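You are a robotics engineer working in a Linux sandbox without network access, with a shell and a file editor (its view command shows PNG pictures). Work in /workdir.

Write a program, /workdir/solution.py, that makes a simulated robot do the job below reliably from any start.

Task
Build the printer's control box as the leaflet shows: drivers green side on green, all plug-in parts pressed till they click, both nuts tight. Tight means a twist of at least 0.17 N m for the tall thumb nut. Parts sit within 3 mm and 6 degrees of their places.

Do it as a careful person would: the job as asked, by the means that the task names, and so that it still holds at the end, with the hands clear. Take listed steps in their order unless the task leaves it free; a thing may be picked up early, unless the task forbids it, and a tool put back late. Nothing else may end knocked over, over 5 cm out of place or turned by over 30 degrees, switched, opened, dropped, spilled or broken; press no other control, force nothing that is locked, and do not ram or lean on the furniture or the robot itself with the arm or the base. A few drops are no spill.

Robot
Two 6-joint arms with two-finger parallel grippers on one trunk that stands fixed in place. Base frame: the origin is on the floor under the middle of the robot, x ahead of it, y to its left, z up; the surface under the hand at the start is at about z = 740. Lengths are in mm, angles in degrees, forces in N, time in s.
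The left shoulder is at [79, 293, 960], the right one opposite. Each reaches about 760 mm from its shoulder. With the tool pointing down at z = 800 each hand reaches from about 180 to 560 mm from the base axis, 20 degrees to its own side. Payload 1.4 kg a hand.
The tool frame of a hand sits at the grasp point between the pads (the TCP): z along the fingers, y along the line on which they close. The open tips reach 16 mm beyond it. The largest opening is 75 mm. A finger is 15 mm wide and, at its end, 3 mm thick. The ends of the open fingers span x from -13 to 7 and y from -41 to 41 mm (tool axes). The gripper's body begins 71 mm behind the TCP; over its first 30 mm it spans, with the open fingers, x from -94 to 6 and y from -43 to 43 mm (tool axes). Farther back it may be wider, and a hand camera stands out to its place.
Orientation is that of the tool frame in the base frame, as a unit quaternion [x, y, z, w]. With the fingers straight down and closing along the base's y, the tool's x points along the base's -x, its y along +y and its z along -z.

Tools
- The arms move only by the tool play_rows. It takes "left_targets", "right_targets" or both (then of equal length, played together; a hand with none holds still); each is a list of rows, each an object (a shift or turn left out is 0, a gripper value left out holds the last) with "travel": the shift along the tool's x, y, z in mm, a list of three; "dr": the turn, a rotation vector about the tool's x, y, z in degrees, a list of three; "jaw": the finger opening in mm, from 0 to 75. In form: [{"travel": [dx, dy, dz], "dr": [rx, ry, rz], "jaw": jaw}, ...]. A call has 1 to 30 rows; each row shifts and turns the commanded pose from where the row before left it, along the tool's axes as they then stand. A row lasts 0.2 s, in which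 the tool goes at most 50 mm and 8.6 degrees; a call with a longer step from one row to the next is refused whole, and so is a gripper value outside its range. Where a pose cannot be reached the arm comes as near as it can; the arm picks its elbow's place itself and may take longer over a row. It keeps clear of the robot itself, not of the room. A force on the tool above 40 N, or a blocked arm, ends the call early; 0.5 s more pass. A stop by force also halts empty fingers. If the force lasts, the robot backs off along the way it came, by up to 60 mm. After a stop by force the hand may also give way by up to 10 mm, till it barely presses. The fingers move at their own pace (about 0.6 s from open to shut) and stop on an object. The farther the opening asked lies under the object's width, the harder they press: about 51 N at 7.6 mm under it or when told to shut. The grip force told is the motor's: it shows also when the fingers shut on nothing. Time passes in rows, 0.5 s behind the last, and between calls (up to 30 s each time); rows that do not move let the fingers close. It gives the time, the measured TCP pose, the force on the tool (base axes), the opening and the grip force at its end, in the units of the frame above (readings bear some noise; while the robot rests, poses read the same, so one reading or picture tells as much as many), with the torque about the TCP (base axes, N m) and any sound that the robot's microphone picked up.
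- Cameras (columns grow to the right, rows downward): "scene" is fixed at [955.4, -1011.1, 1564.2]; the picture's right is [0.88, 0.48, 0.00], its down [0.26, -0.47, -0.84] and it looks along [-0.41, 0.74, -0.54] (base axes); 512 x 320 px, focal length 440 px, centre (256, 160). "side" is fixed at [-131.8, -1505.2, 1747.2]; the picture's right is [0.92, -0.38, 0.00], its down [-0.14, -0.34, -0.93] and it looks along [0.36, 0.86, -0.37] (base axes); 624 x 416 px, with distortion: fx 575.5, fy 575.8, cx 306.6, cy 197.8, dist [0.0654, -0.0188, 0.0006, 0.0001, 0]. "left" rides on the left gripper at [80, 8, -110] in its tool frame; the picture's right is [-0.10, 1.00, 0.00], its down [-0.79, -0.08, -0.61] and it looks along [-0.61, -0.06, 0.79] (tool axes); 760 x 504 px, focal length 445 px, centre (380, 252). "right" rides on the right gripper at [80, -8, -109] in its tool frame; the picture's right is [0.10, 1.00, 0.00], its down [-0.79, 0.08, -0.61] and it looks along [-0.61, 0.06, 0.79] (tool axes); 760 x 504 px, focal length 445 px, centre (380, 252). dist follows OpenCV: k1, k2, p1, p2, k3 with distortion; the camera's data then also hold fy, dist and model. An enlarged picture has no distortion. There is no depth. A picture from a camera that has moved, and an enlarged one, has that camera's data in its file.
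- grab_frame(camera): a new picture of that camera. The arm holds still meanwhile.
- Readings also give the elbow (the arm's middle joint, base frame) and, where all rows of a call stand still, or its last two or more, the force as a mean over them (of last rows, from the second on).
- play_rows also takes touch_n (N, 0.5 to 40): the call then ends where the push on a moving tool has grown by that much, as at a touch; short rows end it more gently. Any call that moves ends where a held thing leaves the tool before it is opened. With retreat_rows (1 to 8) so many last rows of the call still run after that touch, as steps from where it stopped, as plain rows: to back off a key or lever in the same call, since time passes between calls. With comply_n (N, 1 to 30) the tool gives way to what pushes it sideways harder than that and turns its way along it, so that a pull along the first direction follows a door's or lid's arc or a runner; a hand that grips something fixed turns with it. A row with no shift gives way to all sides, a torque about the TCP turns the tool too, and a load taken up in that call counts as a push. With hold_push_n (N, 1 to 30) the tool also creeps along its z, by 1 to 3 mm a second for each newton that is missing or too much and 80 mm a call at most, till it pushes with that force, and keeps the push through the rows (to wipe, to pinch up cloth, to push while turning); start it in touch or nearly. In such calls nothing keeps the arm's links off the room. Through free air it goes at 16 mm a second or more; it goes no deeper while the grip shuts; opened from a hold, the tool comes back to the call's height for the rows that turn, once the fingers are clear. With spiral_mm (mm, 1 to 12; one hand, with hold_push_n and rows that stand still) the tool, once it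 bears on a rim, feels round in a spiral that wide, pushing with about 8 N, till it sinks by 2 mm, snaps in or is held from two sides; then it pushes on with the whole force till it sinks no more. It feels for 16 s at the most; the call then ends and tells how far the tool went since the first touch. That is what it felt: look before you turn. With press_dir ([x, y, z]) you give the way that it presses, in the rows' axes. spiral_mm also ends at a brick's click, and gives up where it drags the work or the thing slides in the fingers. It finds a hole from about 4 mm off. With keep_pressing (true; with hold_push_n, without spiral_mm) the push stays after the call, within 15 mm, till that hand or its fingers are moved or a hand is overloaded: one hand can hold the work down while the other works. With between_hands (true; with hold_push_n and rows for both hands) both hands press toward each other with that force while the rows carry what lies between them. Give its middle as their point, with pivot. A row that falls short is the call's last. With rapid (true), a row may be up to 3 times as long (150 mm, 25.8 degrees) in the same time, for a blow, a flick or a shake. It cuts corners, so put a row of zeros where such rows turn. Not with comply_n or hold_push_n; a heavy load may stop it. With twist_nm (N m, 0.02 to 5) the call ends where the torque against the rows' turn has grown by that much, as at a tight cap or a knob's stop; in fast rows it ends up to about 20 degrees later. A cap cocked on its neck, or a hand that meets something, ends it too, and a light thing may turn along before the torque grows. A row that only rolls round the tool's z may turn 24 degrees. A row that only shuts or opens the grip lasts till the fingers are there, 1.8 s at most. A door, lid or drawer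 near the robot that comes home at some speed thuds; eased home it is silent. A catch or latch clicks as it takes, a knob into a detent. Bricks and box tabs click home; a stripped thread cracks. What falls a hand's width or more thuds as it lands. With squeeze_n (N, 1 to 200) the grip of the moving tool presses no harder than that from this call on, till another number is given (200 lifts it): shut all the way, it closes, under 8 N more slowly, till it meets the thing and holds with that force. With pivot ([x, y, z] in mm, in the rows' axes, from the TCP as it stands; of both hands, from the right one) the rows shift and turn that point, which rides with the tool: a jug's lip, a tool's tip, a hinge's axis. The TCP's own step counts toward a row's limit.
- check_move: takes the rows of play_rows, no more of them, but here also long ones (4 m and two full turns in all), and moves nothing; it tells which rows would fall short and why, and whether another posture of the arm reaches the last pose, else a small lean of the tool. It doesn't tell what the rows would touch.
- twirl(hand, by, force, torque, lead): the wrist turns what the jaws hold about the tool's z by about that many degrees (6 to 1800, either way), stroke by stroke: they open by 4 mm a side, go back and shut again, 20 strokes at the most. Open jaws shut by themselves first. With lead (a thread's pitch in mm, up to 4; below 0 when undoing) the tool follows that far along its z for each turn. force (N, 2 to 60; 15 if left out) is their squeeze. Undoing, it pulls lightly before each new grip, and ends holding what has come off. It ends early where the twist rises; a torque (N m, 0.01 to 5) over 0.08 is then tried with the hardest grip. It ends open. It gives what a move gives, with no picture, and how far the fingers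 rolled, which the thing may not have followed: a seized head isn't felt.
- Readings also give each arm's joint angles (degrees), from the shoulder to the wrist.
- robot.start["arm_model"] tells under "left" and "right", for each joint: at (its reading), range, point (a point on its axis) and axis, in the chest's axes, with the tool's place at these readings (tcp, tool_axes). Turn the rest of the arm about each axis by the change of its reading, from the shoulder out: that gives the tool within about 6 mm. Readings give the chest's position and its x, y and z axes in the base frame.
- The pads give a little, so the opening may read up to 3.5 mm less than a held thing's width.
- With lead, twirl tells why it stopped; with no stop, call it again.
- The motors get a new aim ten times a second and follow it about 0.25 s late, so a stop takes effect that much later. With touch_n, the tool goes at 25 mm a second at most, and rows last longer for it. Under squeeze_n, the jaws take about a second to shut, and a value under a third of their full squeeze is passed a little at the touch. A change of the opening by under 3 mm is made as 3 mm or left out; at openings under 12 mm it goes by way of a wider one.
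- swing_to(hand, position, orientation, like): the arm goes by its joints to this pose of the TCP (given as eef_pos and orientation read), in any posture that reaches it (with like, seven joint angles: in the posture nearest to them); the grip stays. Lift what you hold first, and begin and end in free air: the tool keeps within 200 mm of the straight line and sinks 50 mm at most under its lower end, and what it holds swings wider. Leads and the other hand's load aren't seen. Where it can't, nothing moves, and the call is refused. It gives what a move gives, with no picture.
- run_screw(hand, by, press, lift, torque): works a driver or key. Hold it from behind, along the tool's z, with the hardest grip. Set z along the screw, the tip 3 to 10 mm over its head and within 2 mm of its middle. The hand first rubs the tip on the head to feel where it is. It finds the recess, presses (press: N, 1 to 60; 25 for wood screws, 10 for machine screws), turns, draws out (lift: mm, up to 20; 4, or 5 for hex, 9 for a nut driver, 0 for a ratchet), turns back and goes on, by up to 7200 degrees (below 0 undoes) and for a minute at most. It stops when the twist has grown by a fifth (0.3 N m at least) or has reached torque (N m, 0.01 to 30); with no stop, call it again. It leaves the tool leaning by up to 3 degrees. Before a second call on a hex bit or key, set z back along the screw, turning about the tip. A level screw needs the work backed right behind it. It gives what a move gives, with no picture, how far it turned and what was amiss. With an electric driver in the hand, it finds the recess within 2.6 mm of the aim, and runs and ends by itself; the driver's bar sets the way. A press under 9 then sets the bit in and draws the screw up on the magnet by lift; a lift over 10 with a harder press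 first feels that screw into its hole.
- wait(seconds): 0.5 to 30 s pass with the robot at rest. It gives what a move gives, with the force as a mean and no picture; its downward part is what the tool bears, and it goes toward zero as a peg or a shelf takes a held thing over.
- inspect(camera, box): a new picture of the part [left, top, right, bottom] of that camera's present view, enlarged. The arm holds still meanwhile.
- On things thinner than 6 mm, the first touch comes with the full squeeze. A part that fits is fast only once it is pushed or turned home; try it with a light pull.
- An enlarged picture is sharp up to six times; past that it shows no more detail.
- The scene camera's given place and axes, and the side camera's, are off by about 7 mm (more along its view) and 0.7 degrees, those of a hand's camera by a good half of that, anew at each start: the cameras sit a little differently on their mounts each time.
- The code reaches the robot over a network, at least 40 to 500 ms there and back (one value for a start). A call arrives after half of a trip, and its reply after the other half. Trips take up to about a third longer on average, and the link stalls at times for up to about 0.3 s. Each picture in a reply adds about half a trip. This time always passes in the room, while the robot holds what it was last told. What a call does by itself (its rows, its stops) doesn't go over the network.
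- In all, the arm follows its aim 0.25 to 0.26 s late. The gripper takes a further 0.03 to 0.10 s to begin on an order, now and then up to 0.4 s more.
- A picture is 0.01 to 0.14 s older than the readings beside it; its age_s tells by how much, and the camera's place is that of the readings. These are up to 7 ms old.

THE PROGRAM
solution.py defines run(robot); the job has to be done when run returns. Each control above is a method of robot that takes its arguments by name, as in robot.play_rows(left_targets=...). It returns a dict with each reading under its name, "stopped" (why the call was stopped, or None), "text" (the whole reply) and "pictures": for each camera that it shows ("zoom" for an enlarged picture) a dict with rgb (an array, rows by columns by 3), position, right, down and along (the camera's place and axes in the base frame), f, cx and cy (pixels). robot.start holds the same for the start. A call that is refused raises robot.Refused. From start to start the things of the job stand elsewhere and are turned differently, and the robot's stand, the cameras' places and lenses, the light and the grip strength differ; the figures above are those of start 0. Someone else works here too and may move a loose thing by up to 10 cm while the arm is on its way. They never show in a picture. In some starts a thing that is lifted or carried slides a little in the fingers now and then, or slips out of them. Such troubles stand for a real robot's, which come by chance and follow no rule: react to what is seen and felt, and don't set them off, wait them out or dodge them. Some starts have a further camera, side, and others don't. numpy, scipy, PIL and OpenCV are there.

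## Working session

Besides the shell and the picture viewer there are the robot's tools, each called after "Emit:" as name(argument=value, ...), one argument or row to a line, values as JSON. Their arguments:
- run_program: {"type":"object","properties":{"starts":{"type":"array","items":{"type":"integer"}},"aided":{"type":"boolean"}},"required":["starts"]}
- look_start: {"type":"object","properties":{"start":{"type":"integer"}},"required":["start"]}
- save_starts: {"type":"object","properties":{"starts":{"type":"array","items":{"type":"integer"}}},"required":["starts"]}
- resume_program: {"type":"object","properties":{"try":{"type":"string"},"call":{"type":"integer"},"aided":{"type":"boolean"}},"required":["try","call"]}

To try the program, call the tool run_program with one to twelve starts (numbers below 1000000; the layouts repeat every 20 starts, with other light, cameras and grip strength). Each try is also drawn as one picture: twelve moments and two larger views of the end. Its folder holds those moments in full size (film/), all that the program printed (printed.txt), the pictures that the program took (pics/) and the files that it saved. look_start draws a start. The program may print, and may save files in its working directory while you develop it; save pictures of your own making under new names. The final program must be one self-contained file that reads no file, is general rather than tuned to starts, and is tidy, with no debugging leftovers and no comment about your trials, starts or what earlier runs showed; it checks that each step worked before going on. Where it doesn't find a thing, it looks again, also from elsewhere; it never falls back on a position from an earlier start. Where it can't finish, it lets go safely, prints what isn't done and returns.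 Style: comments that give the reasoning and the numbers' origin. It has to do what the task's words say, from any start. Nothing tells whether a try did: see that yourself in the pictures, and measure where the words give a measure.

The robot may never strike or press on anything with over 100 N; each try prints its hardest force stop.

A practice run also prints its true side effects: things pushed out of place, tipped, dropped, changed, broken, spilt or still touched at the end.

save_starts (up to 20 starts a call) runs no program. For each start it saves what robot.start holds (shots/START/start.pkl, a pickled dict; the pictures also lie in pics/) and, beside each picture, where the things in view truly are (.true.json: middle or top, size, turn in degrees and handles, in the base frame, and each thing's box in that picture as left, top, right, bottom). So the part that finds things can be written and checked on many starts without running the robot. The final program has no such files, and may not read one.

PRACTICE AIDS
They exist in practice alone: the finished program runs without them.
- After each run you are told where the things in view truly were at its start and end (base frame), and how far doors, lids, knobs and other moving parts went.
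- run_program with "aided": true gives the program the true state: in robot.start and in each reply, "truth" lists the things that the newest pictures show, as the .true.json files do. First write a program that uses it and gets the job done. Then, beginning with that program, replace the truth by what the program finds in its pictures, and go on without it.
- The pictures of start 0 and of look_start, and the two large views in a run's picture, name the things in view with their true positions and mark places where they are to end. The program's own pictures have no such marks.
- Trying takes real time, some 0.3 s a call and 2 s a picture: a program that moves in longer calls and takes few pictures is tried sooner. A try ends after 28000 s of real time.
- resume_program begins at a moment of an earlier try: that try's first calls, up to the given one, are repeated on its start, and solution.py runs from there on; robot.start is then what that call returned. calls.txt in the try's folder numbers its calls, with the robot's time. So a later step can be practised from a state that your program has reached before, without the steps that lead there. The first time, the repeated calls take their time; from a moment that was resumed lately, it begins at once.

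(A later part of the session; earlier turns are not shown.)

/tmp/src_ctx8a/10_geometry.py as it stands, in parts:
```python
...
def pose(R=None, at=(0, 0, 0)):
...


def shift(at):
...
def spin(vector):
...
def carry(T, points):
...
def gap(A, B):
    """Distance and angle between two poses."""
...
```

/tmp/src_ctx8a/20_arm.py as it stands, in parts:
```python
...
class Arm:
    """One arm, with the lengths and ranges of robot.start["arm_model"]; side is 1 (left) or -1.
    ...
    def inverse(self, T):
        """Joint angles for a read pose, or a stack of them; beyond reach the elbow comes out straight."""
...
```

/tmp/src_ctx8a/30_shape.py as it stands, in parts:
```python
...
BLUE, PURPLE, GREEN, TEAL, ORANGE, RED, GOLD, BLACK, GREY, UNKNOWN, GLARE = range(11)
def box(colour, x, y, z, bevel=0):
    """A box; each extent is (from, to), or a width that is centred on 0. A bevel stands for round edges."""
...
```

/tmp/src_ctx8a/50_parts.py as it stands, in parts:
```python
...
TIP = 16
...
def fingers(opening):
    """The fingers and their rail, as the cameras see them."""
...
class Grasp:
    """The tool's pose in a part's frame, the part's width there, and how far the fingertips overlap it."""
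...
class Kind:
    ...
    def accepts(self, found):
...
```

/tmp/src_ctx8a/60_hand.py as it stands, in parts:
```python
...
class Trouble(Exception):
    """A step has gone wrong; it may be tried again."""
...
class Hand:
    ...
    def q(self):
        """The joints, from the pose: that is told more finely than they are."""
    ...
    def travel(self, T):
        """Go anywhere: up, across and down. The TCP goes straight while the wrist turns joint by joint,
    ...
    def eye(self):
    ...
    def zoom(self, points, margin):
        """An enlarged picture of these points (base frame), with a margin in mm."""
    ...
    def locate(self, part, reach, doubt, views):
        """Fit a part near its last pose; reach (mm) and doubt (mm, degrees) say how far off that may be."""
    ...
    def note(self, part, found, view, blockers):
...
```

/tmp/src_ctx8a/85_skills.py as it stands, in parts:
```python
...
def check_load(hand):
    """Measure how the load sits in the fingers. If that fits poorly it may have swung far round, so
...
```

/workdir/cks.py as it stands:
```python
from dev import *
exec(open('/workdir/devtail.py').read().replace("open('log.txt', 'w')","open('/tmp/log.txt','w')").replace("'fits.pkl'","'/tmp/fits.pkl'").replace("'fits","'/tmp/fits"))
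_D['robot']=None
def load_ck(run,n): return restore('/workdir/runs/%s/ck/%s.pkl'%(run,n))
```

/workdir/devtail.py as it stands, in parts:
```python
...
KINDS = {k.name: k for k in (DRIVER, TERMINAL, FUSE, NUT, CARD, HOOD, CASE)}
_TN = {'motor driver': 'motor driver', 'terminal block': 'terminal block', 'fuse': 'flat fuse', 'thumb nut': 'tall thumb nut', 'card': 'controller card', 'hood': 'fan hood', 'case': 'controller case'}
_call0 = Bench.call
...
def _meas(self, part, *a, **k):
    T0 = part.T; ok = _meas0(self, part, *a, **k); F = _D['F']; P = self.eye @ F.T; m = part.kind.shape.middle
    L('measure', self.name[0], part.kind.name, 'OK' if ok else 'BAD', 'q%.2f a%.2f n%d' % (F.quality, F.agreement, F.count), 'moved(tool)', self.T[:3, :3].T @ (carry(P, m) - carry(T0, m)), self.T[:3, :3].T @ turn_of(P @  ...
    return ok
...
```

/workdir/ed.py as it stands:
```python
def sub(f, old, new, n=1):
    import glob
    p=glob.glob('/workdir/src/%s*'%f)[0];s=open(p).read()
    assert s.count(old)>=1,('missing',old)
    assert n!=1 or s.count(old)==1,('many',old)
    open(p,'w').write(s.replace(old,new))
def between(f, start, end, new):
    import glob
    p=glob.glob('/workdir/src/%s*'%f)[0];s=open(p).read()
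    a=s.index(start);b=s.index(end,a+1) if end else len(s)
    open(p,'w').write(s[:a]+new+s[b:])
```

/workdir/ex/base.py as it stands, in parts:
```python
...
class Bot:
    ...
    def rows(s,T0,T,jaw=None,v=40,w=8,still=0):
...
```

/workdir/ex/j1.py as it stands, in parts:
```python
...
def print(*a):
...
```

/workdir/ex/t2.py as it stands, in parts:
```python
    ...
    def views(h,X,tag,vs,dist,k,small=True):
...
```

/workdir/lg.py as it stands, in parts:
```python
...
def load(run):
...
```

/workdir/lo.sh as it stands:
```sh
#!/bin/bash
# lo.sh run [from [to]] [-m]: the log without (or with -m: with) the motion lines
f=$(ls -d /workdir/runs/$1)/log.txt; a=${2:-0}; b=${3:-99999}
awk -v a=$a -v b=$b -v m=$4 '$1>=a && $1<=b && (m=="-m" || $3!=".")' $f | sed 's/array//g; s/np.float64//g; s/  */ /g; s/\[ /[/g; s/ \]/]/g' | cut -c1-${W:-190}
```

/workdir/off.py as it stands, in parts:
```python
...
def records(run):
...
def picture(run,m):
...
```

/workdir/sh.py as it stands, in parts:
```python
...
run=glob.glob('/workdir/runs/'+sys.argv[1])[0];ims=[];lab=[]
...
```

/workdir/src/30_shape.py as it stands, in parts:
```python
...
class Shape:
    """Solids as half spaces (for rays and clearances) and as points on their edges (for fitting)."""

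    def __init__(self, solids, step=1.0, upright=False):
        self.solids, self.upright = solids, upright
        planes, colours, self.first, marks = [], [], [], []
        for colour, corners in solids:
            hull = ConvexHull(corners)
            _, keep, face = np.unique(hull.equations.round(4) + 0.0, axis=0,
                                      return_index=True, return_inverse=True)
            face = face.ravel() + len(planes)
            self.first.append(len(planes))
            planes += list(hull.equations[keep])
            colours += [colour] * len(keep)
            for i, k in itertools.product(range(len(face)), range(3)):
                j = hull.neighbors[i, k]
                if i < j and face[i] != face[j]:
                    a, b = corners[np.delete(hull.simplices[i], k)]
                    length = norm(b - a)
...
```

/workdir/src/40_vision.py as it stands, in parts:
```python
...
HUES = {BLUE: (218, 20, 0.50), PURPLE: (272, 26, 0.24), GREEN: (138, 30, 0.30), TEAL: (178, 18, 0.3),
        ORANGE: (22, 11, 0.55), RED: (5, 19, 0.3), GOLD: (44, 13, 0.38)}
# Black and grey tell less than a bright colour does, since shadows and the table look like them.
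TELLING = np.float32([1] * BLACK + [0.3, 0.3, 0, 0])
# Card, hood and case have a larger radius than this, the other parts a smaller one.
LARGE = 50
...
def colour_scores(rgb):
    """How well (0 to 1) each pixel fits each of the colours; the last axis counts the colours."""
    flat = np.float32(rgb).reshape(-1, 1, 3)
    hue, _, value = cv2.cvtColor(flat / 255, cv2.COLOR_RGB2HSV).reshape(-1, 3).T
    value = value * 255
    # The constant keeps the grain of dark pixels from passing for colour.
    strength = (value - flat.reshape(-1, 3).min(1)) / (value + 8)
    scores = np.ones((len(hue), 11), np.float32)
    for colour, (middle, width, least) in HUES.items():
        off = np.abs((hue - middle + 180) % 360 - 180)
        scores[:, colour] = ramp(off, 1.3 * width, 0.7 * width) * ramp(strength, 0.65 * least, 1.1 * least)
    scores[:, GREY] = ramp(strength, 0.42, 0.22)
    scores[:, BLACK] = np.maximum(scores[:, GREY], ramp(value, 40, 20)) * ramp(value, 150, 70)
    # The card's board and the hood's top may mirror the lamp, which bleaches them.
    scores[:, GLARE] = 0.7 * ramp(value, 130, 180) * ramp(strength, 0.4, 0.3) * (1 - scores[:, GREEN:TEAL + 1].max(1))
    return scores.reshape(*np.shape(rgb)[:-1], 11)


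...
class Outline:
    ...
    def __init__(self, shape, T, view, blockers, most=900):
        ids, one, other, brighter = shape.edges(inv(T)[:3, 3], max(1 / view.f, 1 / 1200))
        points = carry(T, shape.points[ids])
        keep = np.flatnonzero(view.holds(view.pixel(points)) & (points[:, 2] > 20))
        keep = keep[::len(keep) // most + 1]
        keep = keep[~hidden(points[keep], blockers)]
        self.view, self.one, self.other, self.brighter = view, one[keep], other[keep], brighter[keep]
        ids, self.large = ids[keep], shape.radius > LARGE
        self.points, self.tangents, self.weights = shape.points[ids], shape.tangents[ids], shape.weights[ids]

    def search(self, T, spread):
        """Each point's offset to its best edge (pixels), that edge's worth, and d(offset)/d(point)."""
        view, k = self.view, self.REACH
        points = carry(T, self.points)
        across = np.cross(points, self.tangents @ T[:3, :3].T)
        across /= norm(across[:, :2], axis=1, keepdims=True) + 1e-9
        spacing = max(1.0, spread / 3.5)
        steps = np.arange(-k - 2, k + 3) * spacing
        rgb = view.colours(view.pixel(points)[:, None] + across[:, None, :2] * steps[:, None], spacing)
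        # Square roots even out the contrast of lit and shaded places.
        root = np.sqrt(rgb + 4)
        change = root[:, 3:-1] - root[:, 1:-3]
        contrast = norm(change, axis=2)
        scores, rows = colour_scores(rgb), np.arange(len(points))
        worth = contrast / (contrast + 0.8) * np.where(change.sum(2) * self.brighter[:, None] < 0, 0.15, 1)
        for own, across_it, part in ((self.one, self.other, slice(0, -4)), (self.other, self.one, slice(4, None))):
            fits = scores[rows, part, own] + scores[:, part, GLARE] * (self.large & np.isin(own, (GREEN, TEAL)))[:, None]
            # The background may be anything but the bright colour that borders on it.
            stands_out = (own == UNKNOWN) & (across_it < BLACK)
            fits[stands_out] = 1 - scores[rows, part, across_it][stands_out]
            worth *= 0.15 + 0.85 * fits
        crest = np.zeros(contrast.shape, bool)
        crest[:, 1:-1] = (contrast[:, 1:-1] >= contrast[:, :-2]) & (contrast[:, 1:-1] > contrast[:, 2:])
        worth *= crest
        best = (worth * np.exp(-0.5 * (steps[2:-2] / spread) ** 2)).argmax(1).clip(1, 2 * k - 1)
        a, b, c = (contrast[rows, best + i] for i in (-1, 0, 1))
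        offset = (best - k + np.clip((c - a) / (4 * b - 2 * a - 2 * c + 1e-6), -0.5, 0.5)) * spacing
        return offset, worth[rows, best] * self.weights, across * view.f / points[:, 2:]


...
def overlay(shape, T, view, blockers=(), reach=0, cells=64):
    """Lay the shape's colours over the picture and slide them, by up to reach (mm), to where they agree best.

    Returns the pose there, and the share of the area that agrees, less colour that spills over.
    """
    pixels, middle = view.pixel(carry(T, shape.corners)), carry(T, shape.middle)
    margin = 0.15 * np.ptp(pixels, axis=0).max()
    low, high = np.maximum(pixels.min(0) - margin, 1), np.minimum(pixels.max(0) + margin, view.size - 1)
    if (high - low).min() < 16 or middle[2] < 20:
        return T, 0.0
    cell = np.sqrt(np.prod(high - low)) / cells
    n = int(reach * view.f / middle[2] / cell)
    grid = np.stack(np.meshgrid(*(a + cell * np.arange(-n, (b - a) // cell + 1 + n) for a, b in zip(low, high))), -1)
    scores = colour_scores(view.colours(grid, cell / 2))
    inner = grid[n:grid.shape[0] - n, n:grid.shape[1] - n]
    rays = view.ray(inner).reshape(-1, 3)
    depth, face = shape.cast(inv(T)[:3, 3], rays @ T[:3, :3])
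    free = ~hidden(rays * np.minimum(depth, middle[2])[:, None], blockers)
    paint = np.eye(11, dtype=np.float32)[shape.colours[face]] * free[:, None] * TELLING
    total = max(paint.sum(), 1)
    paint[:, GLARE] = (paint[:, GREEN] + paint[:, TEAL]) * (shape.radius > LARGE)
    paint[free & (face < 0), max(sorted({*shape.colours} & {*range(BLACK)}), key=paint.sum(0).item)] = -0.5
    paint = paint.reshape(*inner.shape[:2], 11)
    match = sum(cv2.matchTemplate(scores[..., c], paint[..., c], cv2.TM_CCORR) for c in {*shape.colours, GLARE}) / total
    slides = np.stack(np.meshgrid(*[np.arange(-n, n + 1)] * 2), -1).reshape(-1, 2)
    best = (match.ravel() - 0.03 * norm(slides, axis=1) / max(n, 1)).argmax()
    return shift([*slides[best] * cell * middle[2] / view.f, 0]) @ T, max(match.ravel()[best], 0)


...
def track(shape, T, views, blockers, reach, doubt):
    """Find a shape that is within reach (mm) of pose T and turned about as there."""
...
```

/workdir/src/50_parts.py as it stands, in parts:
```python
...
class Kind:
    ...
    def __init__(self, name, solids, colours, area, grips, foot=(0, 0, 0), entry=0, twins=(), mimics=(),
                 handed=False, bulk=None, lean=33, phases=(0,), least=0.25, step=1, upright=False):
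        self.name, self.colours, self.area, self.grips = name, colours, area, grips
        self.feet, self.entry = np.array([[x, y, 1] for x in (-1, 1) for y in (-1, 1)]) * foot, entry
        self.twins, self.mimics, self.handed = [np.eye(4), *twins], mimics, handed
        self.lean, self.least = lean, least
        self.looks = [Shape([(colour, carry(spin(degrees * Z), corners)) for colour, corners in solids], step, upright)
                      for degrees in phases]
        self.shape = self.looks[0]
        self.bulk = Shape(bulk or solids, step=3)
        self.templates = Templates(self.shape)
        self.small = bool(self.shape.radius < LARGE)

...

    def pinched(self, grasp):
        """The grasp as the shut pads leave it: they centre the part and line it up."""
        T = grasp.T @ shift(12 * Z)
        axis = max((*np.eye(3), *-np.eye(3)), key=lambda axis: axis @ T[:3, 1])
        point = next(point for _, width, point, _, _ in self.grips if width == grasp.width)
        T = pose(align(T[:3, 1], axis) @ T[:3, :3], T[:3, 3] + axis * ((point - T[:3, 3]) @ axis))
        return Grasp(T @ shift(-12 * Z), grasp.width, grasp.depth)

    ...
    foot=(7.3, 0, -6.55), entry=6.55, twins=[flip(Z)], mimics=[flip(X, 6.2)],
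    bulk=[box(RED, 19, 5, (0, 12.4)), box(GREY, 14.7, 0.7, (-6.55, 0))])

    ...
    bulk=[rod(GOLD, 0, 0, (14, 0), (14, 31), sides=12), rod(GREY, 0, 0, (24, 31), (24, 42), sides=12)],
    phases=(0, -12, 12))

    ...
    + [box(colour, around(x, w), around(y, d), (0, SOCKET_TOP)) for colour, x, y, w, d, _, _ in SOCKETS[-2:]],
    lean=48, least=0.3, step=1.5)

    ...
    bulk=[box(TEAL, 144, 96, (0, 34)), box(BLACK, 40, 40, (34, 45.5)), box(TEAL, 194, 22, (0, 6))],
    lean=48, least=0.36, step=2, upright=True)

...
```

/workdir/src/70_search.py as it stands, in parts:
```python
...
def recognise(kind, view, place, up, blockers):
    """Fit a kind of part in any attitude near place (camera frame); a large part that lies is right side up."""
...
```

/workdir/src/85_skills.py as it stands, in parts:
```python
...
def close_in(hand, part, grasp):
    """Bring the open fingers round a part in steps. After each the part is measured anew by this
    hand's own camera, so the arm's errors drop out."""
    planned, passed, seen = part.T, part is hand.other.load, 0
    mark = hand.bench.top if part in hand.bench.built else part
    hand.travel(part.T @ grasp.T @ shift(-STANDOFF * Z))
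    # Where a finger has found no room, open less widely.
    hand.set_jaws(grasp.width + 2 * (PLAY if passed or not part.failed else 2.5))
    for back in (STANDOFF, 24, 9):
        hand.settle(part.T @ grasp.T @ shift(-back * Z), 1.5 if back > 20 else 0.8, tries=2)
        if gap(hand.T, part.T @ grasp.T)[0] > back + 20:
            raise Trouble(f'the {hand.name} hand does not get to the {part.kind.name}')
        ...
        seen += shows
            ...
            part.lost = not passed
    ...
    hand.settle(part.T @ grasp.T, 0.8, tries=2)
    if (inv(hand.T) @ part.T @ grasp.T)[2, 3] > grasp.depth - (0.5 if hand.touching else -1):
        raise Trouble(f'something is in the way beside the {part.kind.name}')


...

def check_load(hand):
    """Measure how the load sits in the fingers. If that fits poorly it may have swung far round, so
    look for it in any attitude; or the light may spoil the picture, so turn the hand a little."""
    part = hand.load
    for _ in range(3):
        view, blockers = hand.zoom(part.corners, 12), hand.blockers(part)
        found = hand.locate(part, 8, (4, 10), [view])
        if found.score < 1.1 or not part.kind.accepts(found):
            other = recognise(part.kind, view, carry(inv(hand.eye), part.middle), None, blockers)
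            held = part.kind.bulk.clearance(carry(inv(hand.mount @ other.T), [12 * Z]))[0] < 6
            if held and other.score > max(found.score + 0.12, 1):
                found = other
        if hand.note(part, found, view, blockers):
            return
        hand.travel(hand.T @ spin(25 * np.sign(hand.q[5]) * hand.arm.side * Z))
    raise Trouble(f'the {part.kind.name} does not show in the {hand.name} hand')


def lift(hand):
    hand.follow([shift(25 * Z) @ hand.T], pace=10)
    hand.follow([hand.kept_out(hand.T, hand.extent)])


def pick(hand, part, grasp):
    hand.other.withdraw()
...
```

```bash
cd /workdir && export OMP_NUM_THREADS=1 && cat > pq.py <<'E'
from cks import *
import off as O
def joints_at(run,ns,name):
    s=int(run.split('start')[1]);import json
    out={}
    m0=None
    st=pickle.load(open('shots/%d/start.pkl'%(s%20),'rb'));p=st['pictures'][name]
    m0=inv(pose(Rotation.from_quat(st[name+'_orientation']).as_matrix(),st[name+'_eef_pos']))@pose(Rotation.from_matrix(np.c_[p['right'],p['down'],p['along']]).as_matrix(),p['position'])
    for r in O.records(run):
        if r['n'] in ns:
            O.picture(r['run'],r['views'][0]);T=r['views'][0]['eye']@inv(m0);T[:3,:3]=Rotation.from_matrix(T[:3,:3]).as_matrix();out[r['n']]=T
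    return out
E
python - <<'E'
from pq import *
a=Arm(1)
for n,T in joints_at('022_start1',(735,740,742,770),'left').items(): print(n,T[:3,3],T[:3,2],T[:3,0],a.inverse(T),carry(T,Arm.HULL)[:,2].min())
E
ls runs/022_start1/film | tr '\n' ' '; f(){ sed 's/moved(tool)//; s/measure //; s/thumb //; s/terminal block/term/; s/motor //; s/.press_dir.: \[[^]]*\]//'; };  W=300 ./lo.sh 022_start1 744 765 | f | cut -c1-150; python sh.py 022_start1 4 380 735 740 742 754 756 759 770
```

```text
735 [ 409.  -191.1  839.1] [ 0.6  0.  -0.8] [0.8 0.1 0.6] [  66.5   79.6   20.8   66.8  122.5 -110.8] 838.0051183832898
740 [ 460.3 -128.9  890.3] [ 0.5  0.1 -0.9] [-0.5 -0.8 -0.4] [ 50.   70.3  16.8  76.5 114.9  99.7] 934.9947125699956
742 [ 455.6 -122.2  873.2] [ 0.5  0.1 -0.9] [-0.5 -0.8 -0.4] [ 49.8  68.6  23.4  74.3 114.5  99.8] 919.6270748842411
770 [ 408.4  -14.6 1046.1] [0.3 1.  0.1] [ 0.3  0.  -1. ] [  58.7   80.7   13.8  184.5  138.  -158. ] 935.6003855547292
00_0s.png 01_62s.png 02_124s.png 03_251s.png 04_415s.png 05_650s.png 06_892s.png 07_1098s.png 08_1353s.png 09_1868s.png 10_2305s.png 11_2696s.png  744 1692 TROUBLE the right hand was stopped: stopped in row 23 (right hand): the force on the tool passed its limit at 58 N (the readings are from af
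 747 1695 holding w14 pad[3.2 -0.1 13.5] a-60 finish inf onward 21.7
 747 1695 pass 23.8 w20 pad[0.2 0. 0.4] a+150 [424. -8.3 990.7] [-24. -81.2 -53.2]
 754 1715 r driver OK q0.46 a0.77 n723  [-15.3 5.4 6.1] [-0.2 0.6 0.2] vs truth [1. 7.6 11.4] yaw 77/76 tilt 118/118 v1.62
 756 1718 r driver OK q0.43 a0.76 n634  [-0.1 -1.8 -0.4] [0.6 0. -0.2] vs truth [2.5 6.7 11.6] yaw 76/76 tilt 117/118 v1.77
 759 1722 r driver OK q0.43 a0.76 n682  [0.4 -0.4 -0.1] [-0.2 -0.2 0.1] vs truth [2.8 6.5 11.2] yaw 76/76 tilt 117/118 v1.91
```

View /workdir/v/a.png

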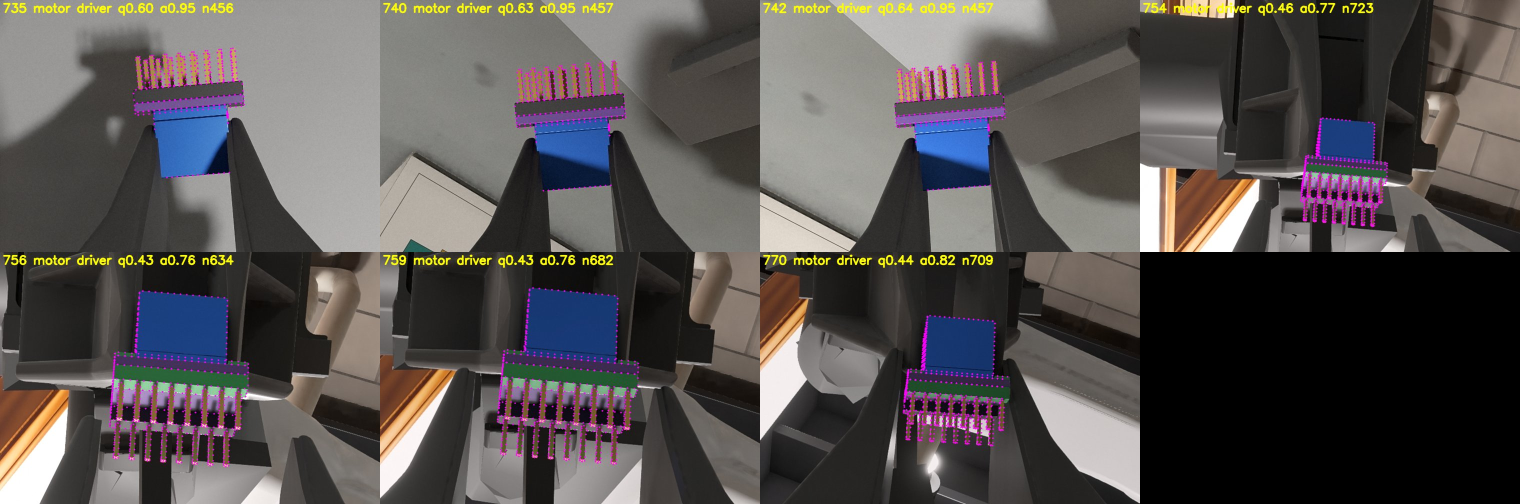

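```bash
cd /workdir && grep -E "^ (734|736|737|741|743) .* \. " runs/022_start1/log.txt | cut -c1-420; grep -h "out of reach\|blocked\|fell short\|clear of" runs/022_start*/log.txt | sed 's/.*hand out of reach//' | cut -c1-110 | sed 's/[0-9.]* mm.*//' | sort | uniq -c | sort -rn | head -8; python - <<'E'
import pickle
m=pickle.load(open('/workdir/shots/1/start.pkl','rb'))['arm_model']['left'];print(m['range'] if 'range' in m else m)
E
W=200 ./lo.sh 022_start1 709 720 -m | grep -v identify | cut -c1-150 | head
```

```text
 734   1655    .  l 3 d [ 24.1 -10.6 -40.9]   at [ 408.7 -191.6  838.8] F [-0.1 -0.5 -0.7] w 13.0  
 736   1665    .  l 30 d [ 37.7  -1.  -24.7]   at [ 422.4 -148.3  865.5] F [  7.9 -16.    2.6] w 13.0  
 737   1672    .  l 30 d [-18.1  38.8 -12.5]   at [ 471.9 -142.7  891.6] F [ 4.4 -6.8  3.3] w 13.0 stopped in row 30 (left hand): the arm was blocked; the commanded pose is now the measured one stops so far: 1 | stopped in row 30 (left hand): the arm was blocked; the commanded pose is now the measured one
 741   1682    .  l 22 d [-21.7  36.3 -21.7]   at [ 455.3 -122.2  873.3] F [  9.1 -13.7   4.3] w 13.0  stops so far: 1
 743   1690    .  r 26 d [-313.5   98.8  292.3]   at [ 505.7 -170.1  820.2] F [ 2.1 -1.6  9.1] w 73.8 stopped in row 23 (right hand): the force on the tool passed its limit at 58 N (the readings are from after the stop); the commanded pose is now the measured one the right forearm leant on something, up to 5 N | stops so far: 2, the hardest at 58 N | stopped in row 23 (right hand): the force on the tool passed its li
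      4 , approached as far as the arm can: row 2 (row 2: joint 4, 6 at its end (1 is at the shoulder); short by 12.0 
      4 , approached as far as the arm can: row 1 (row 1: joint 4, 6 at its end (1 is at the shoulder); short by 9.0 m
      4 , approached as far as the arm can: row 1 (row 1: joint 4, 6 at its end (1 is at the shoulder); short by 12.0 
      3 , approached as far as the arm can: row 2 (row 2: joint 4, 6 at its end (1 is at the shoulder); short by 13.0 
      2 , approached as far as the arm can: row 1 (row 1: joint 4, 6 at its end (1 is at the shoulder); short by 8.0 m
      2 , approached as far as the arm can: row 1 (row 1: joint 4, 6 at its end (1 is at the shoulder); short by 5.0 m
      2 , approached as far as the arm can: row 1 (row 1: joint 4 at its end (1 is at the shoulder); short by 
      1 , approached as far as the arm can: row 9 (row 9: joint 4 at its end (1 is at the shoulder); short by 
[[-148.0, 173.0], [-88.0, 118.0], [0.0, 0.0], [2.0, 175.0], [-88.0, 88.0], [2.0, 178.0], [-118.0, 118.0]]
 709 1598 . l 5 d [0.5 -0.7 -45.] at [388.9 -192.3 828.5] F [2.2 -1.4 -1.1] w 19.1 
 709 1598 TROUBLE the motor driver is not where it was
 710 1605 . l 30 d [345.6 -189.9 -132.7] at [286.7 268.1 940.6] F [0.5 -0.2 0.2] w 19.1 
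 711 1608 . l 13 d [109.2 133. -22.2] at [244.7 438.7 970.5] F [-0.6 -0.5 -1.2] w 19.1 
 712 1611 . r 8 d [-76.7 118.9 -19.6] at [312.5 -310.4 980.7] F [-0.7 0. -0.8] w 23.4 
 713 1612 . r 1 d [0 0 0] [75.0] at [311.6 -310.9 980.3] F [1.5 0.4 -0.2] w 74.5 
 715 1612 pick motor driver 46.9 left [432.3 -202.5 745.2] w14 pad[1.7 -0. 11.8] a-60
 716 1622 . r 8 d [83.7 -111.7 14.8] at [249.4 -438.3 970.] F [-0.4 -0.3 0.2] w 74.5 
 717 1629 . l 30 d [-363.5 -127.8 14.2] at [341.1 -5.9 896.7] F [-0.5 1.9 0.3] w 19.1 
 718 1632 . l 11 d [-136.9 166.3 76.3] at [384.3 -205.9 805.8] F [-0.1 -1.3 -0.7] w 19.1 
```

```bash
cd /workdir && f(){ sed 's/moved(tool)//; s/measure //; s/thumb //; s/terminal block/term/; s/motor //; s/.press_dir.: \[[^]]*\]//; s/False/F/g; s/True/T/g'; }; for s in 3 4 5 6 8; do W=200 ./lo.sh 022_start$s | grep -E "stroke|tighten" | f | awk '/tighten/{n=0; print; next} {n++} n==1 || n==8 || $4=="T" || $5=="T"' | cut -c1-150; done; W=200 ./lo.sh 022_start8 790 800 -m | f | cut -c1-130
```

```text
 825 1658 tighten 2.6780760192243678 right 140 1.2074182697257333e-06 [438. 110.3 804.9] [-32.1 -34.2 -88.3]
 846 1706 stroke F F 139 w 22.8 at [-1.8 1.3 47.9] F [0.7 0. 2.3] Tq [0. 5. 2.] <363 -26 786 y-60 t0> <415 43 754 y-130 t0>
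 886 1824 stroke F F 139 w 22.4 at [-1.4 1.9 50.3] F [0.9 0.4 2.3] Tq [0. 2. 3.] <352 -29 784 y53 t0> <406 38 754 y-132 t0>
 934 1957 stroke F T 28 w 22.4 at [-0.4 -0.6 49.9] F [0.7 -0.4 2.7] Tq [10. -10. -3.] <346 -32 781 y136 t0> <400 34 754 y-132 t0>
 941 1970 stroke T T 30 w 22.1 at [-0.4 0. 50.] F [-0.8 1.2 3.] Tq [11. -11. -5.] <343 -31 781 y106 t0> <399 35 754 y-133 t0>
 948 1980 stroke T T 8 w 22.1 at [0.2 0.8 49.2] F [1.4 1.2 3.3] Tq [-10. 27. -21.] <341 -30 781 y96 t0> <398 35 754 y-134 t0>
 844 1418 tighten 2.3719746731979514 left 140 0.0 [394.3 92.6 798.] [-18.5 43.1 -88.3]
 866 1458 stroke F F 140 w 22.9 at [1.3 1.7 47.7] F [1.4 -0.1 5.1] Tq [-7. 0. 3.] <397 246 786 y-37 t0> <390 160 754 y-92 t0>
 908 1564 stroke F F 139 w 22.6 at [1.3 1. 50.] F [2.3 1.1 -0.7] Tq [-6. 15. 3.] <398 252 784 y71 t0> <389 167 754 y-93 t0>
 957 1685 stroke F T 23 w 22.6 at [1.7 0.2 49.8] F [1.2 0.6 3.1] Tq [-2. 0. -2.] <400 257 781 y157 t0> <389 172 754 y-95 t0>
 963 1694 stroke T T 27 w 22.3 at [1.7 1.2 49.3] F [1.1 2.7 2.3] Tq [-1. 12. -3.] <401 258 781 y131 t0> <389 173 754 y-95 t0>
 970 1702 stroke T T 5 w 22.1 at [0.9 0.7 49.4] F [2.4 1.4 2.8] Tq [-15. 9. -14.] <402 258 781 y131 t0> <390 173 754 y-95 t0>
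1043 1816 tighten 3.829308591862217 right 100 11.999999999999988 [404.2 238.7 802.] [-18.5 -43.1 -88.3]
1067 1858 stroke F F 99 w 22.9 at [2. -1.3 47.9] F [-0.8 -2.4 -0.3] Tq [10. 4. 1.] <385 85 787 y5 t0> <389 171 754 y-95 t0>
 874 1779 tighten 2.547122265644784 left 140 0.0 [371.8 112.6 806.5] [-2.6 46.9 -88.3]
 896 1827 stroke F F 140 w 22.9 at [-1.6 -1. 48.5] F [1. 1.1 2.7] Tq [-1. 1. 2.] <412 267 786 y-96 t0> <403 181 754 y-93 t0>
 943 1958 stroke F F 139 w 22.6 at [1.1 -0. 48.6] F [1.2 -0.9 3.2] Tq [-11. 2. 0.] <417 279 784 y8 t0> <404 194 754 y-95 t0>
 815 1526 tighten 2.5252872642564776 right 140 0.0 [448.4 143. 801.6] [-28.1 -37.6 -88.3]
 837 1575 stroke F F 140 w 22.6 at [-0.8 -0.2 48.7] F [1.4 0.4 2.7] Tq [0. 1. 5.] <325 47 786 y-90 t0> <396 95 754 y37 t0>
 884 1696 stroke F F 140 w 22.8 at [-0.6 -0.9 49.1] F [0.5 0.3 0.5] Tq [6. 5. 1.] <320 44 784 y12 t0> <393 89 754 y34 t0>
 932 1825 stroke F T 17 w 22.8 at [1.3 -1.3 51.6] F [-0.7 0.7 1.7] Tq [3. -8. -3.] <316 44 781 y104 t0> <391 86 754 y32 t0>
 938 1835 stroke T T 31 w 22.1 at [0.6 -0.7 48.8] F [-0.9 2.2 2.3] Tq [-4. -5. -8.] <315 45 781 y75 t0> <390 86 754 y31 t0>
 944 1844 stroke T T 4 w 21.8 at [1.1 0.2 48.8] F [0.5 0.8 2.4] Tq [-15. 2. -14.] <314 45 781 y71 t0> <390 86 754 y31 t0>
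 769 1385 tighten 3.355298357360472 right 140 11.999999999999988 [354. 217.8 802.8] [-2.6 -46.9 -88.3]
 792 1426 stroke F F 139 w 23.1 at [-0.2 3.8 45.5] F [1.6 -0.4 0.3] Tq [-1. 1. 2.] <399 70 786 y-81 t0> <385 155 754 y-83 t0>
 839 1537 stroke F F 139 w 22.5 at [-1.1 1.9 47.9] F [-0.4 -0.5 0.2] Tq [8. -8. 0.] <399 61 784 y28 t0> <383 146 754 y-82 t0>
 889 1657 stroke F T 23 w 22.5 at [-3.1 0.5 48.4] F [-1. -0.1 0.1] Tq [-4. -2. -7.] <400 56 781 y114 t0> <383 141 754 y-81 t0>
 895 1665 stroke T T 22 w 22.5 at [-4.1 1.1 48.6] F [-0.6 -1.8 -0.7] Tq [-2. -15. -4.] <399 56 781 y92 t0> <382 140 755 y-82 t0>
 902 1673 stroke T T 5 w 22.5 at [-3.4 -1.3 48.1] F [-1.1 0.2 -0.1] Tq [-25. 11. -11.] <400 55 781 y88 t0> <383 140 754 y-81 t0>
1002 1835 tighten 2.5242490777501354 left 140 0.0 [366.8 76. 799.] [-18.5 43.1 -88.3]
1023 1874 stroke F F 140 w 22.8 at [3.6 0.7 48.7] F [2.6 1.1 2.4] Tq [-12. 6. 0.] <375 228 786 y64 t0> <382 143 754 y-82 t0>
 790 1420 . r 2 d [-0. -0.1 1.9] at [399.6 69.1 811.] F [-0.9 -0.7 0.5] w 40.2 
 791 1422 . r 1 d [0 0 0] [0] {'squeeze_n': 14} at [399.1 69.3 808.4] F [0.3 -0.4 0.1] w 23.1 
 792 1426 . r 20 d [-4.4 6.6 0.9] {'twist_nm': 0.1} at [396.3 73.2 808.5] F [1.6 -0.4 0.3] w 23.1 
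 792 1426 stroke F F 139 w 23.1 at [-0.2 3.8 45.5] F [1.6 -0.4 0.3] Tq [-1. 1. 2.] <399 70 786 y-81 t0> <385 155 754 y-83 t0>
 793 1427 . r 1 d [0 0 0] [40.0] at [397.2 73.9 808.1] F [1.9 2.1 -0.1] w 39.9 
 794 1432 . r 20 d [0.3 -6.3 0.] at [402.1 71.9 810.4] F [-1.5 -2.5 -0.3] w 39.9 
 795 1432 r hood OK q0.66 a0.93 n253  [2.5 1.5 0.4] [-0.1 -0.1 -0.4] vs truth [2. 1.5 2.] yaw 98/98 tilt 0/0 
 796 1434 . r 2 d [3.8 4.4 -0.7] at [398.3 66. 807.4] F [0.4 0.4 -0.1] w 39.9 
 797 1436 . r 2 d [-0.5 -1.5 -2.8] at [400.7 67.4 812.3] F [0.7 -0.5 0.] w 39.9 
 798 1437 . r 1 d [0 0 0] [0] {'squeeze_n': 14} at [400.1 67.7 812.4] F [0.2 -0.3 0.9] w 22.5 
 799 1442 . r 20 d [-1.6 4.8 0.2] {'twist_nm': 0.1} at [398.9 70.3 812.] F [-1.3 -2. -0.3] w 22.5 
 799 1442 stroke F F 139 w 22.5 at [-0.6 1.5 50.2] F [-1.3 -2. -0.3] Tq [-2. -6. 5.] <400 69 786 y141 t0> <385 153 754 y-83 t0>
 800 1443 . r 1 d [0 0 0] [40.0] at [399.1 71.2 812.7] F [-1.5 -1.6 0.1] w 40.5 
```

```bash
cd /workdir && export OMP_NUM_THREADS=1 && sed -n 1,19p src/30_shape.py && sed -n 1,30p src/10_geometry.py && python -c "
import pickle;print([k for k in pickle.load(open('shots/1/start.pkl','rb')) if 'left' in k])"
```

```text
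# ---------------------------------------------------------------------------
# Shapes: unions of convex, coloured solids
# ---------------------------------------------------------------------------

BLUE, PURPLE, GREEN, TEAL, ORANGE, RED, GOLD, BLACK, GREY, UNKNOWN, GLARE = range(11)


def box(colour, x, y, z, bevel=0):
    """A box; each extent is (from, to), or a width that is centred on 0. A bevel stands for round edges."""
    spans = [(-e / 2, e / 2) if np.isscalar(e) else e for e in (x, y, z)]
    corners = np.array(list(itertools.product(*spans)), float)
    if bevel:
        inward = bevel * np.sign(corners.mean(0) - corners)
        corners = np.vstack([corners + inward * (1 - axis) for axis in (X, Y, Z)])
    return colour, corners


import contextlib
import functools
import itertools

import cv2
import numpy as np
from numpy.linalg import inv, norm
from scipy.optimize import least_squares
from scipy.spatial import ConvexHull
from scipy.spatial.transform import Rotation


# ---------------------------------------------------------------------------
# Poses: 4 x 4 matrices, millimetres and degrees
# ---------------------------------------------------------------------------

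X, Y, Z = np.eye(3)


def unit(v):
    return np.asarray(v, float) / max(norm(v), 1e-9)


def turn(vector):
    """Rotation matrix of a rotation vector."""
    return cv2.Rodrigues(np.radians(np.asarray(vector, float)))[0]


def turn_of(R):
    """Rotation vector of a rotation matrix or pose."""
['left_eef_pos', 'left_orientation', 'left_contact_force', 'left_ft_torque', 'left_grip_width', 'left_grasp_force', 'left_joint angles', 'left_elbow']
```

```bash
cd /workdir && export OMP_NUM_THREADS=1 && python - <<'E'
from ed import *
# --- sheen
sub('30',"BLUE, PURPLE, GREEN, TEAL, ORANGE, RED, GOLD, BLACK, GREY, UNKNOWN, GLARE = range(11)","COLOURS = 12\nBLUE, PURPLE, GREEN, TEAL, ORANGE, RED, GOLD, BLACK, GREY, UNKNOWN, GLARE, OLIVE = range(COLOURS)")
sub('30','''points on their edges (for fitting)."""

    def __init__(self, solids, step=1.0, upright=False):
        self.solids, self.upright = solids, upright
''','''points on their edges (for fitting).

    sheen lists (colour, other colour that it may take on by mirroring); that counts 0.7 as much.
    """

    def __init__(self, solids, step=1.0, upright=False, sheen=()):
        self.solids, self.upright, self.looks = solids, upright, np.eye(COLOURS, dtype=np.float32)
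        for pair in sheen:
            self.looks[pair] = 0.7
''')
sub('30','self.looks','self.tints',2)
sub('40',"GOLD: (44, 13, 0.38)}","GOLD: (44, 13, 0.38), OLIVE: (100, 42, 0.3)}")
sub('40',"[0.3, 0.3, 0, 0])","[0.3, 0.3, 0, 0, 0])")
sub('40',"np.ones((len(hue), 11)","np.ones((len(hue), COLOURS)")
sub('40',"scores[:, GLARE] = 0.7 * ramp","scores[:, GLARE] = ramp")
sub('40',"np.shape(rgb)[:-1], 11)","np.shape(rgb)[:-1], COLOURS)")
sub('40',"        ids, self.large = ids[keep], shape.radius > LARGE\n","        ids, self.tints = ids[keep], shape.tints\n")
sub('40',"fits = scores[rows, part, own] + scores[:, part, GLARE] * (self.large & np.isin(own, (GREEN, TEAL)))[:, None]","fits = np.minimum(np.einsum('nkc,nc->nk', scores[:, part], self.tints[own]), 1)")
sub('40',"np.eye(11, dtype","np.eye(COLOURS, dtype")
sub('40',"    paint[:, GLARE] = (paint[:, GREEN] + paint[:, TEAL]) * (shape.radius > LARGE)\n","    paint = paint @ shape.tints\n")
sub('40',"inner.shape[:2], 11)","inner.shape[:2], COLOURS)")
sub('40',"for c in {*shape.colours, GLARE}) / total","\n                for c in np.flatnonzero(shape.tints[shape.colours].any(0))) / total".lstrip(' '))
sub('40',"cv2.TM_CCORR) \n","cv2.TM_CCORR)\n")
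sub('50',"least=0.25, step=1, upright=False):","least=0.25, **drawing):")
sub('50',"for colour, corners in solids], step, upright)","for colour, corners in solids], **drawing)")
sub('50',"box(GREY, 14.7, 0.7, (-6.55, 0))])","box(GREY, 14.7, 0.7, (-6.55, 0))], least=0.22, sheen=[(GREY, GREEN)])")
sub('50',"    phases=(0, -12, 12))","    phases=(0, -12, 12), sheen=[(GOLD, OLIVE)])")
sub('50',"least=0.3, step=1.5)","least=0.3, step=1.5, sheen=[(GREEN, GLARE)])")
sub('50',"step=2, upright=True)","step=2, upright=True, sheen=[(TEAL, GLARE)])")
# --- what lies between the pads
sub('50','''    def pinched(self, grasp):''','''    def between(self, T):
        """With the tool at T, the points of the part that lie between the fingers (tool's frame)."""
        points = carry(inv(T), self.bulk.points)
        x, _, z = points.T
        return points[(x < 7.5) & (x > z - 21.5) & (z < TIP)]

    def overlap(self, T, width):
        """How far the fingertips, with the tool at T, have passed the rims of two faces that are this far apart."""
        _, y, z = self.between(self.pinched(Grasp(T, width)).T).T
        return TIP - max(z[np.abs(side * y - width / 2) < 0.7].min(initial=TIP) for side in (1, -1))

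    def fills(self, T, opening):
        """Whether the part, with the tool at T, reaches from one pad to the other."""
        y = self.between(T @ shift(2 * Z))[:, 1]
        return len(y) > 0 and max(abs(y.max() - opening / 2), abs(y.min() + opening / 2)) < 3

    def pinched(self, grasp):''')
sub('85','''    if (inv(hand.T) @ part.T @ grasp.T)[2, 3] > grasp.depth - (0.5 if hand.touching else -1):
        raise Trouble(f'something is in the way beside the {part.kind.name}')
''','''    # A finger may have come down on the rim of a board. That will do if the pads have enough of the part.
    T = inv(part.T) @ hand.T
    short = (inv(T) @ grasp.T)[2, 3] > grasp.depth - (0.5 if hand.touching else -1)
    if short and (passed or not part.kind.small or part.kind.overlap(T, grasp.width) < 3):
        raise Trouble(f'something is in the way beside the {part.kind.name}')
''')
between('85','def check_load','def lift','''def check_load(hand):
    """Measure how the load sits in the fingers. If that fits poorly it may have swung far round, so
    look for it in any attitude; or the light may spoil the picture, so turn the hand a little."""
    def worth(found):
        return found.score * (kind.accepts(found) and kind.fills(inv(hand.mount @ found.T), hand.opening + 1))

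    part, kind = hand.load, hand.load.kind
    for _ in range(3):
        view, blockers = hand.zoom(part.corners, 12), hand.blockers(part)
        found = hand.locate(part, 8, (4, 10), [view])
        if worth(found) < 1.15:
            pads = carry(hand.T, [12 * Z])
            view = hand.zoom(pads, 1.8 * kind.shape.radius)
            other = max((recognise(kind, view, carry(inv(hand.eye), place), None, blockers)
                         for place in (part.middle, pads[0])), key=worth)
            if worth(other) > max(worth(found) + 0.12, 1):
                found = other
        if worth(found) and hand.note(part, found, view, blockers):
            return
        hand.travel(hand.T @ spin(25 * np.sign(hand.q[5]) * hand.arm.side * Z))
    raise Trouble(f'the {kind.name} does not show in the {hand.name} hand')


''')
E
cat > ev2.py <<'E'
"""ev2.py kind runs: redo a kind's fits, old against new"""
import sys; from off import *
kind=sys.argv[1];rows=[]
for d in sorted(glob.glob('runs/'+sys.argv[2])):
    rs=[r for r in records(d.split('/')[1]) if r['shape']==kind and r['fn']=='track']
    rs=list({r['n']:r for r in rs}.values())
    for r in rs[::int(sys.argv[3]) if len(sys.argv)>3 else 1]:
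        vs=views(r);k=KINDS[kind];F=max((track(s,r['T'],vs,blockers(r),r['reach'],r['doubt']) for s in k.looks),key=lambda f:f.score)
        g=gap(F.T,r['out']);rows.append((r['q'],F.quality,r['a'],F.agreement,*g))
        if g[0]>2 or g[1]>6 or not k.accepts(F): print(d[-6:],r['n'],'q%.2f>%.2f a%.2f>%.2f d%.1f %.0f'%rows[-1],end=' | ')
print('\n',np.percentile(rows,[10,50,90],axis=0).round(2))
E
python ev2.py fuse '022_start[02368]'; python ev2.py 'thumb nut' '022_start[038]'
```

```text
start2 795 q0.09>0.09 a0.74>0.74 d0.0 0 | start2 798 q0.10>0.10 a0.74>0.74 d0.0 0 | start2 808 q0.07>0.07 a0.65>0.65 d0.0 0 | start2 811 q0.09>0.09 a0.72>0.72 d0.0 0 | start2 838 q0.10>0.10 a0.54>0.54 d0.0 0 | start2 840 q0.08>0.08 a0.67>0.67 d0.0 0 | start2 867 q0.11>0.11 a0.35>0.35 d0.0 0 | start2 870 q0.11>0.11 a0.35>0.35 d0.0 0 | start2 887 q0.20>0.20 a0.53>0.53 d0.0 0 | start2 890 q0.18>0.18 a0.45>0.45 d0.0 0 | start2 904 q0.14>0.14 a0.36>0.36 d0.0 0 | start2 907 q0.11>0.11 a0.37>0.37 d0.0 0 | start2 920 q0.17>0.17 a0.54>0.54 d0.0 0 | start2 923 q0.18>0.18 a0.47>0.47 d0.0 0 | start2 935 q0.07>0.07 a0.60>0.60 d0.0 0 | start2 938 q0.08>0.08 a0.62>0.62 d0.0 0 | start6 559 q0.17>0.17 a0.49>0.49 d0.0 0 | start6 562 q0.23>0.23 a0.46>0.46 d0.0 0 | start6 592 q0.20>0.20 a0.53>0.53 d0.0 0 | start6 594 q0.21>0.21 a0.51>0.51 d0.0 0 | 
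 [[0.22 0.23 0.62 0.62 0.   0.  ]
 [0.46 0.5  0.95 0.95 0.   0.  ]
 [0.69 0.71 0.99 0.99 0.21 0.25]]
start0 840 q0.63>0.63 a0.95>0.95 d0.0 12 | start0 869 q0.10>0.10 a0.05>0.05 d0.0 0 | start0 872 q0.11>0.11 a0.00>0.00 d0.0 0 | start0 879 q0.24>0.24 a0.83>0.83 d0.0 0 | start0 884 q0.09>0.09 a0.45>0.45 d0.1 0 | start0 887 q0.09>0.09 a0.43>0.43 d0.0 0 | start0 897 q0.11>0.11 a0.16>0.16 d0.0 0 | start0 900 q0.09>0.09 a0.19>0.19 d0.0 0 | start0 910 q0.15>0.15 a0.62>0.62 d0.1 0 | start0 913 q0.16>0.16 a0.55>0.55 d0.6 1 | start0 917 q0.25>0.25 a0.66>0.66 d0.0 0 | start0 931 q0.06>0.06 a0.17>0.17 d0.0 0 | start0 933 q0.07>0.07 a0.16>0.16 d0.0 0 | start0 944 q0.13>0.24 a0.16>0.21 d28.6 1 | start0 946 q0.16>0.16 a0.16>0.16 d0.0 0 | start0 957 q0.12>0.12 a0.35>0.35 d0.0 0 | start0 960 q0.10>0.10 a0.30>0.30 d0.0 0 | start0 968 q0.19>0.19 a1.00>1.00 d0.0 0 | start0 976 q0.27>0.27 a0.38>0.38 d0.0 0 | start0 982 q0.11>0.11 a0.20>0.20 d0.0 0 | start0 985 q0.15>0.15 a0.19>0.19 d0.0 0 | start0 996 q0.15>0.20 a0.51>0.58 d1.6 2 | start0 998 q0.14>0.14 a0.55>0.60 d1.8 1 | start0 1008 q0.22>0.22 a0.18>0.18 d0.0 0 | start0 1011 q0.06>0.06 a0.20>0.20 d0.0 0 | start0 1015 q0.24>0.24 a1.00>1.00 d0.0 0 | start0 1017 q0.25>0.25 a0.99>0.99 d0.0 0 | start0 1019 q0.24>0.24 a1.00>1.00 d0.0 0 | start0 1050 q0.48>0.49 a0.93>0.92 d0.4 8 | 
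 [[0.15 0.15 0.39 0.39 0.   0.  ]
 [0.46 0.46 0.82 0.87 0.01 0.01]
 [0.58 0.59 0.97 0.97 0.1  0.21]]
```

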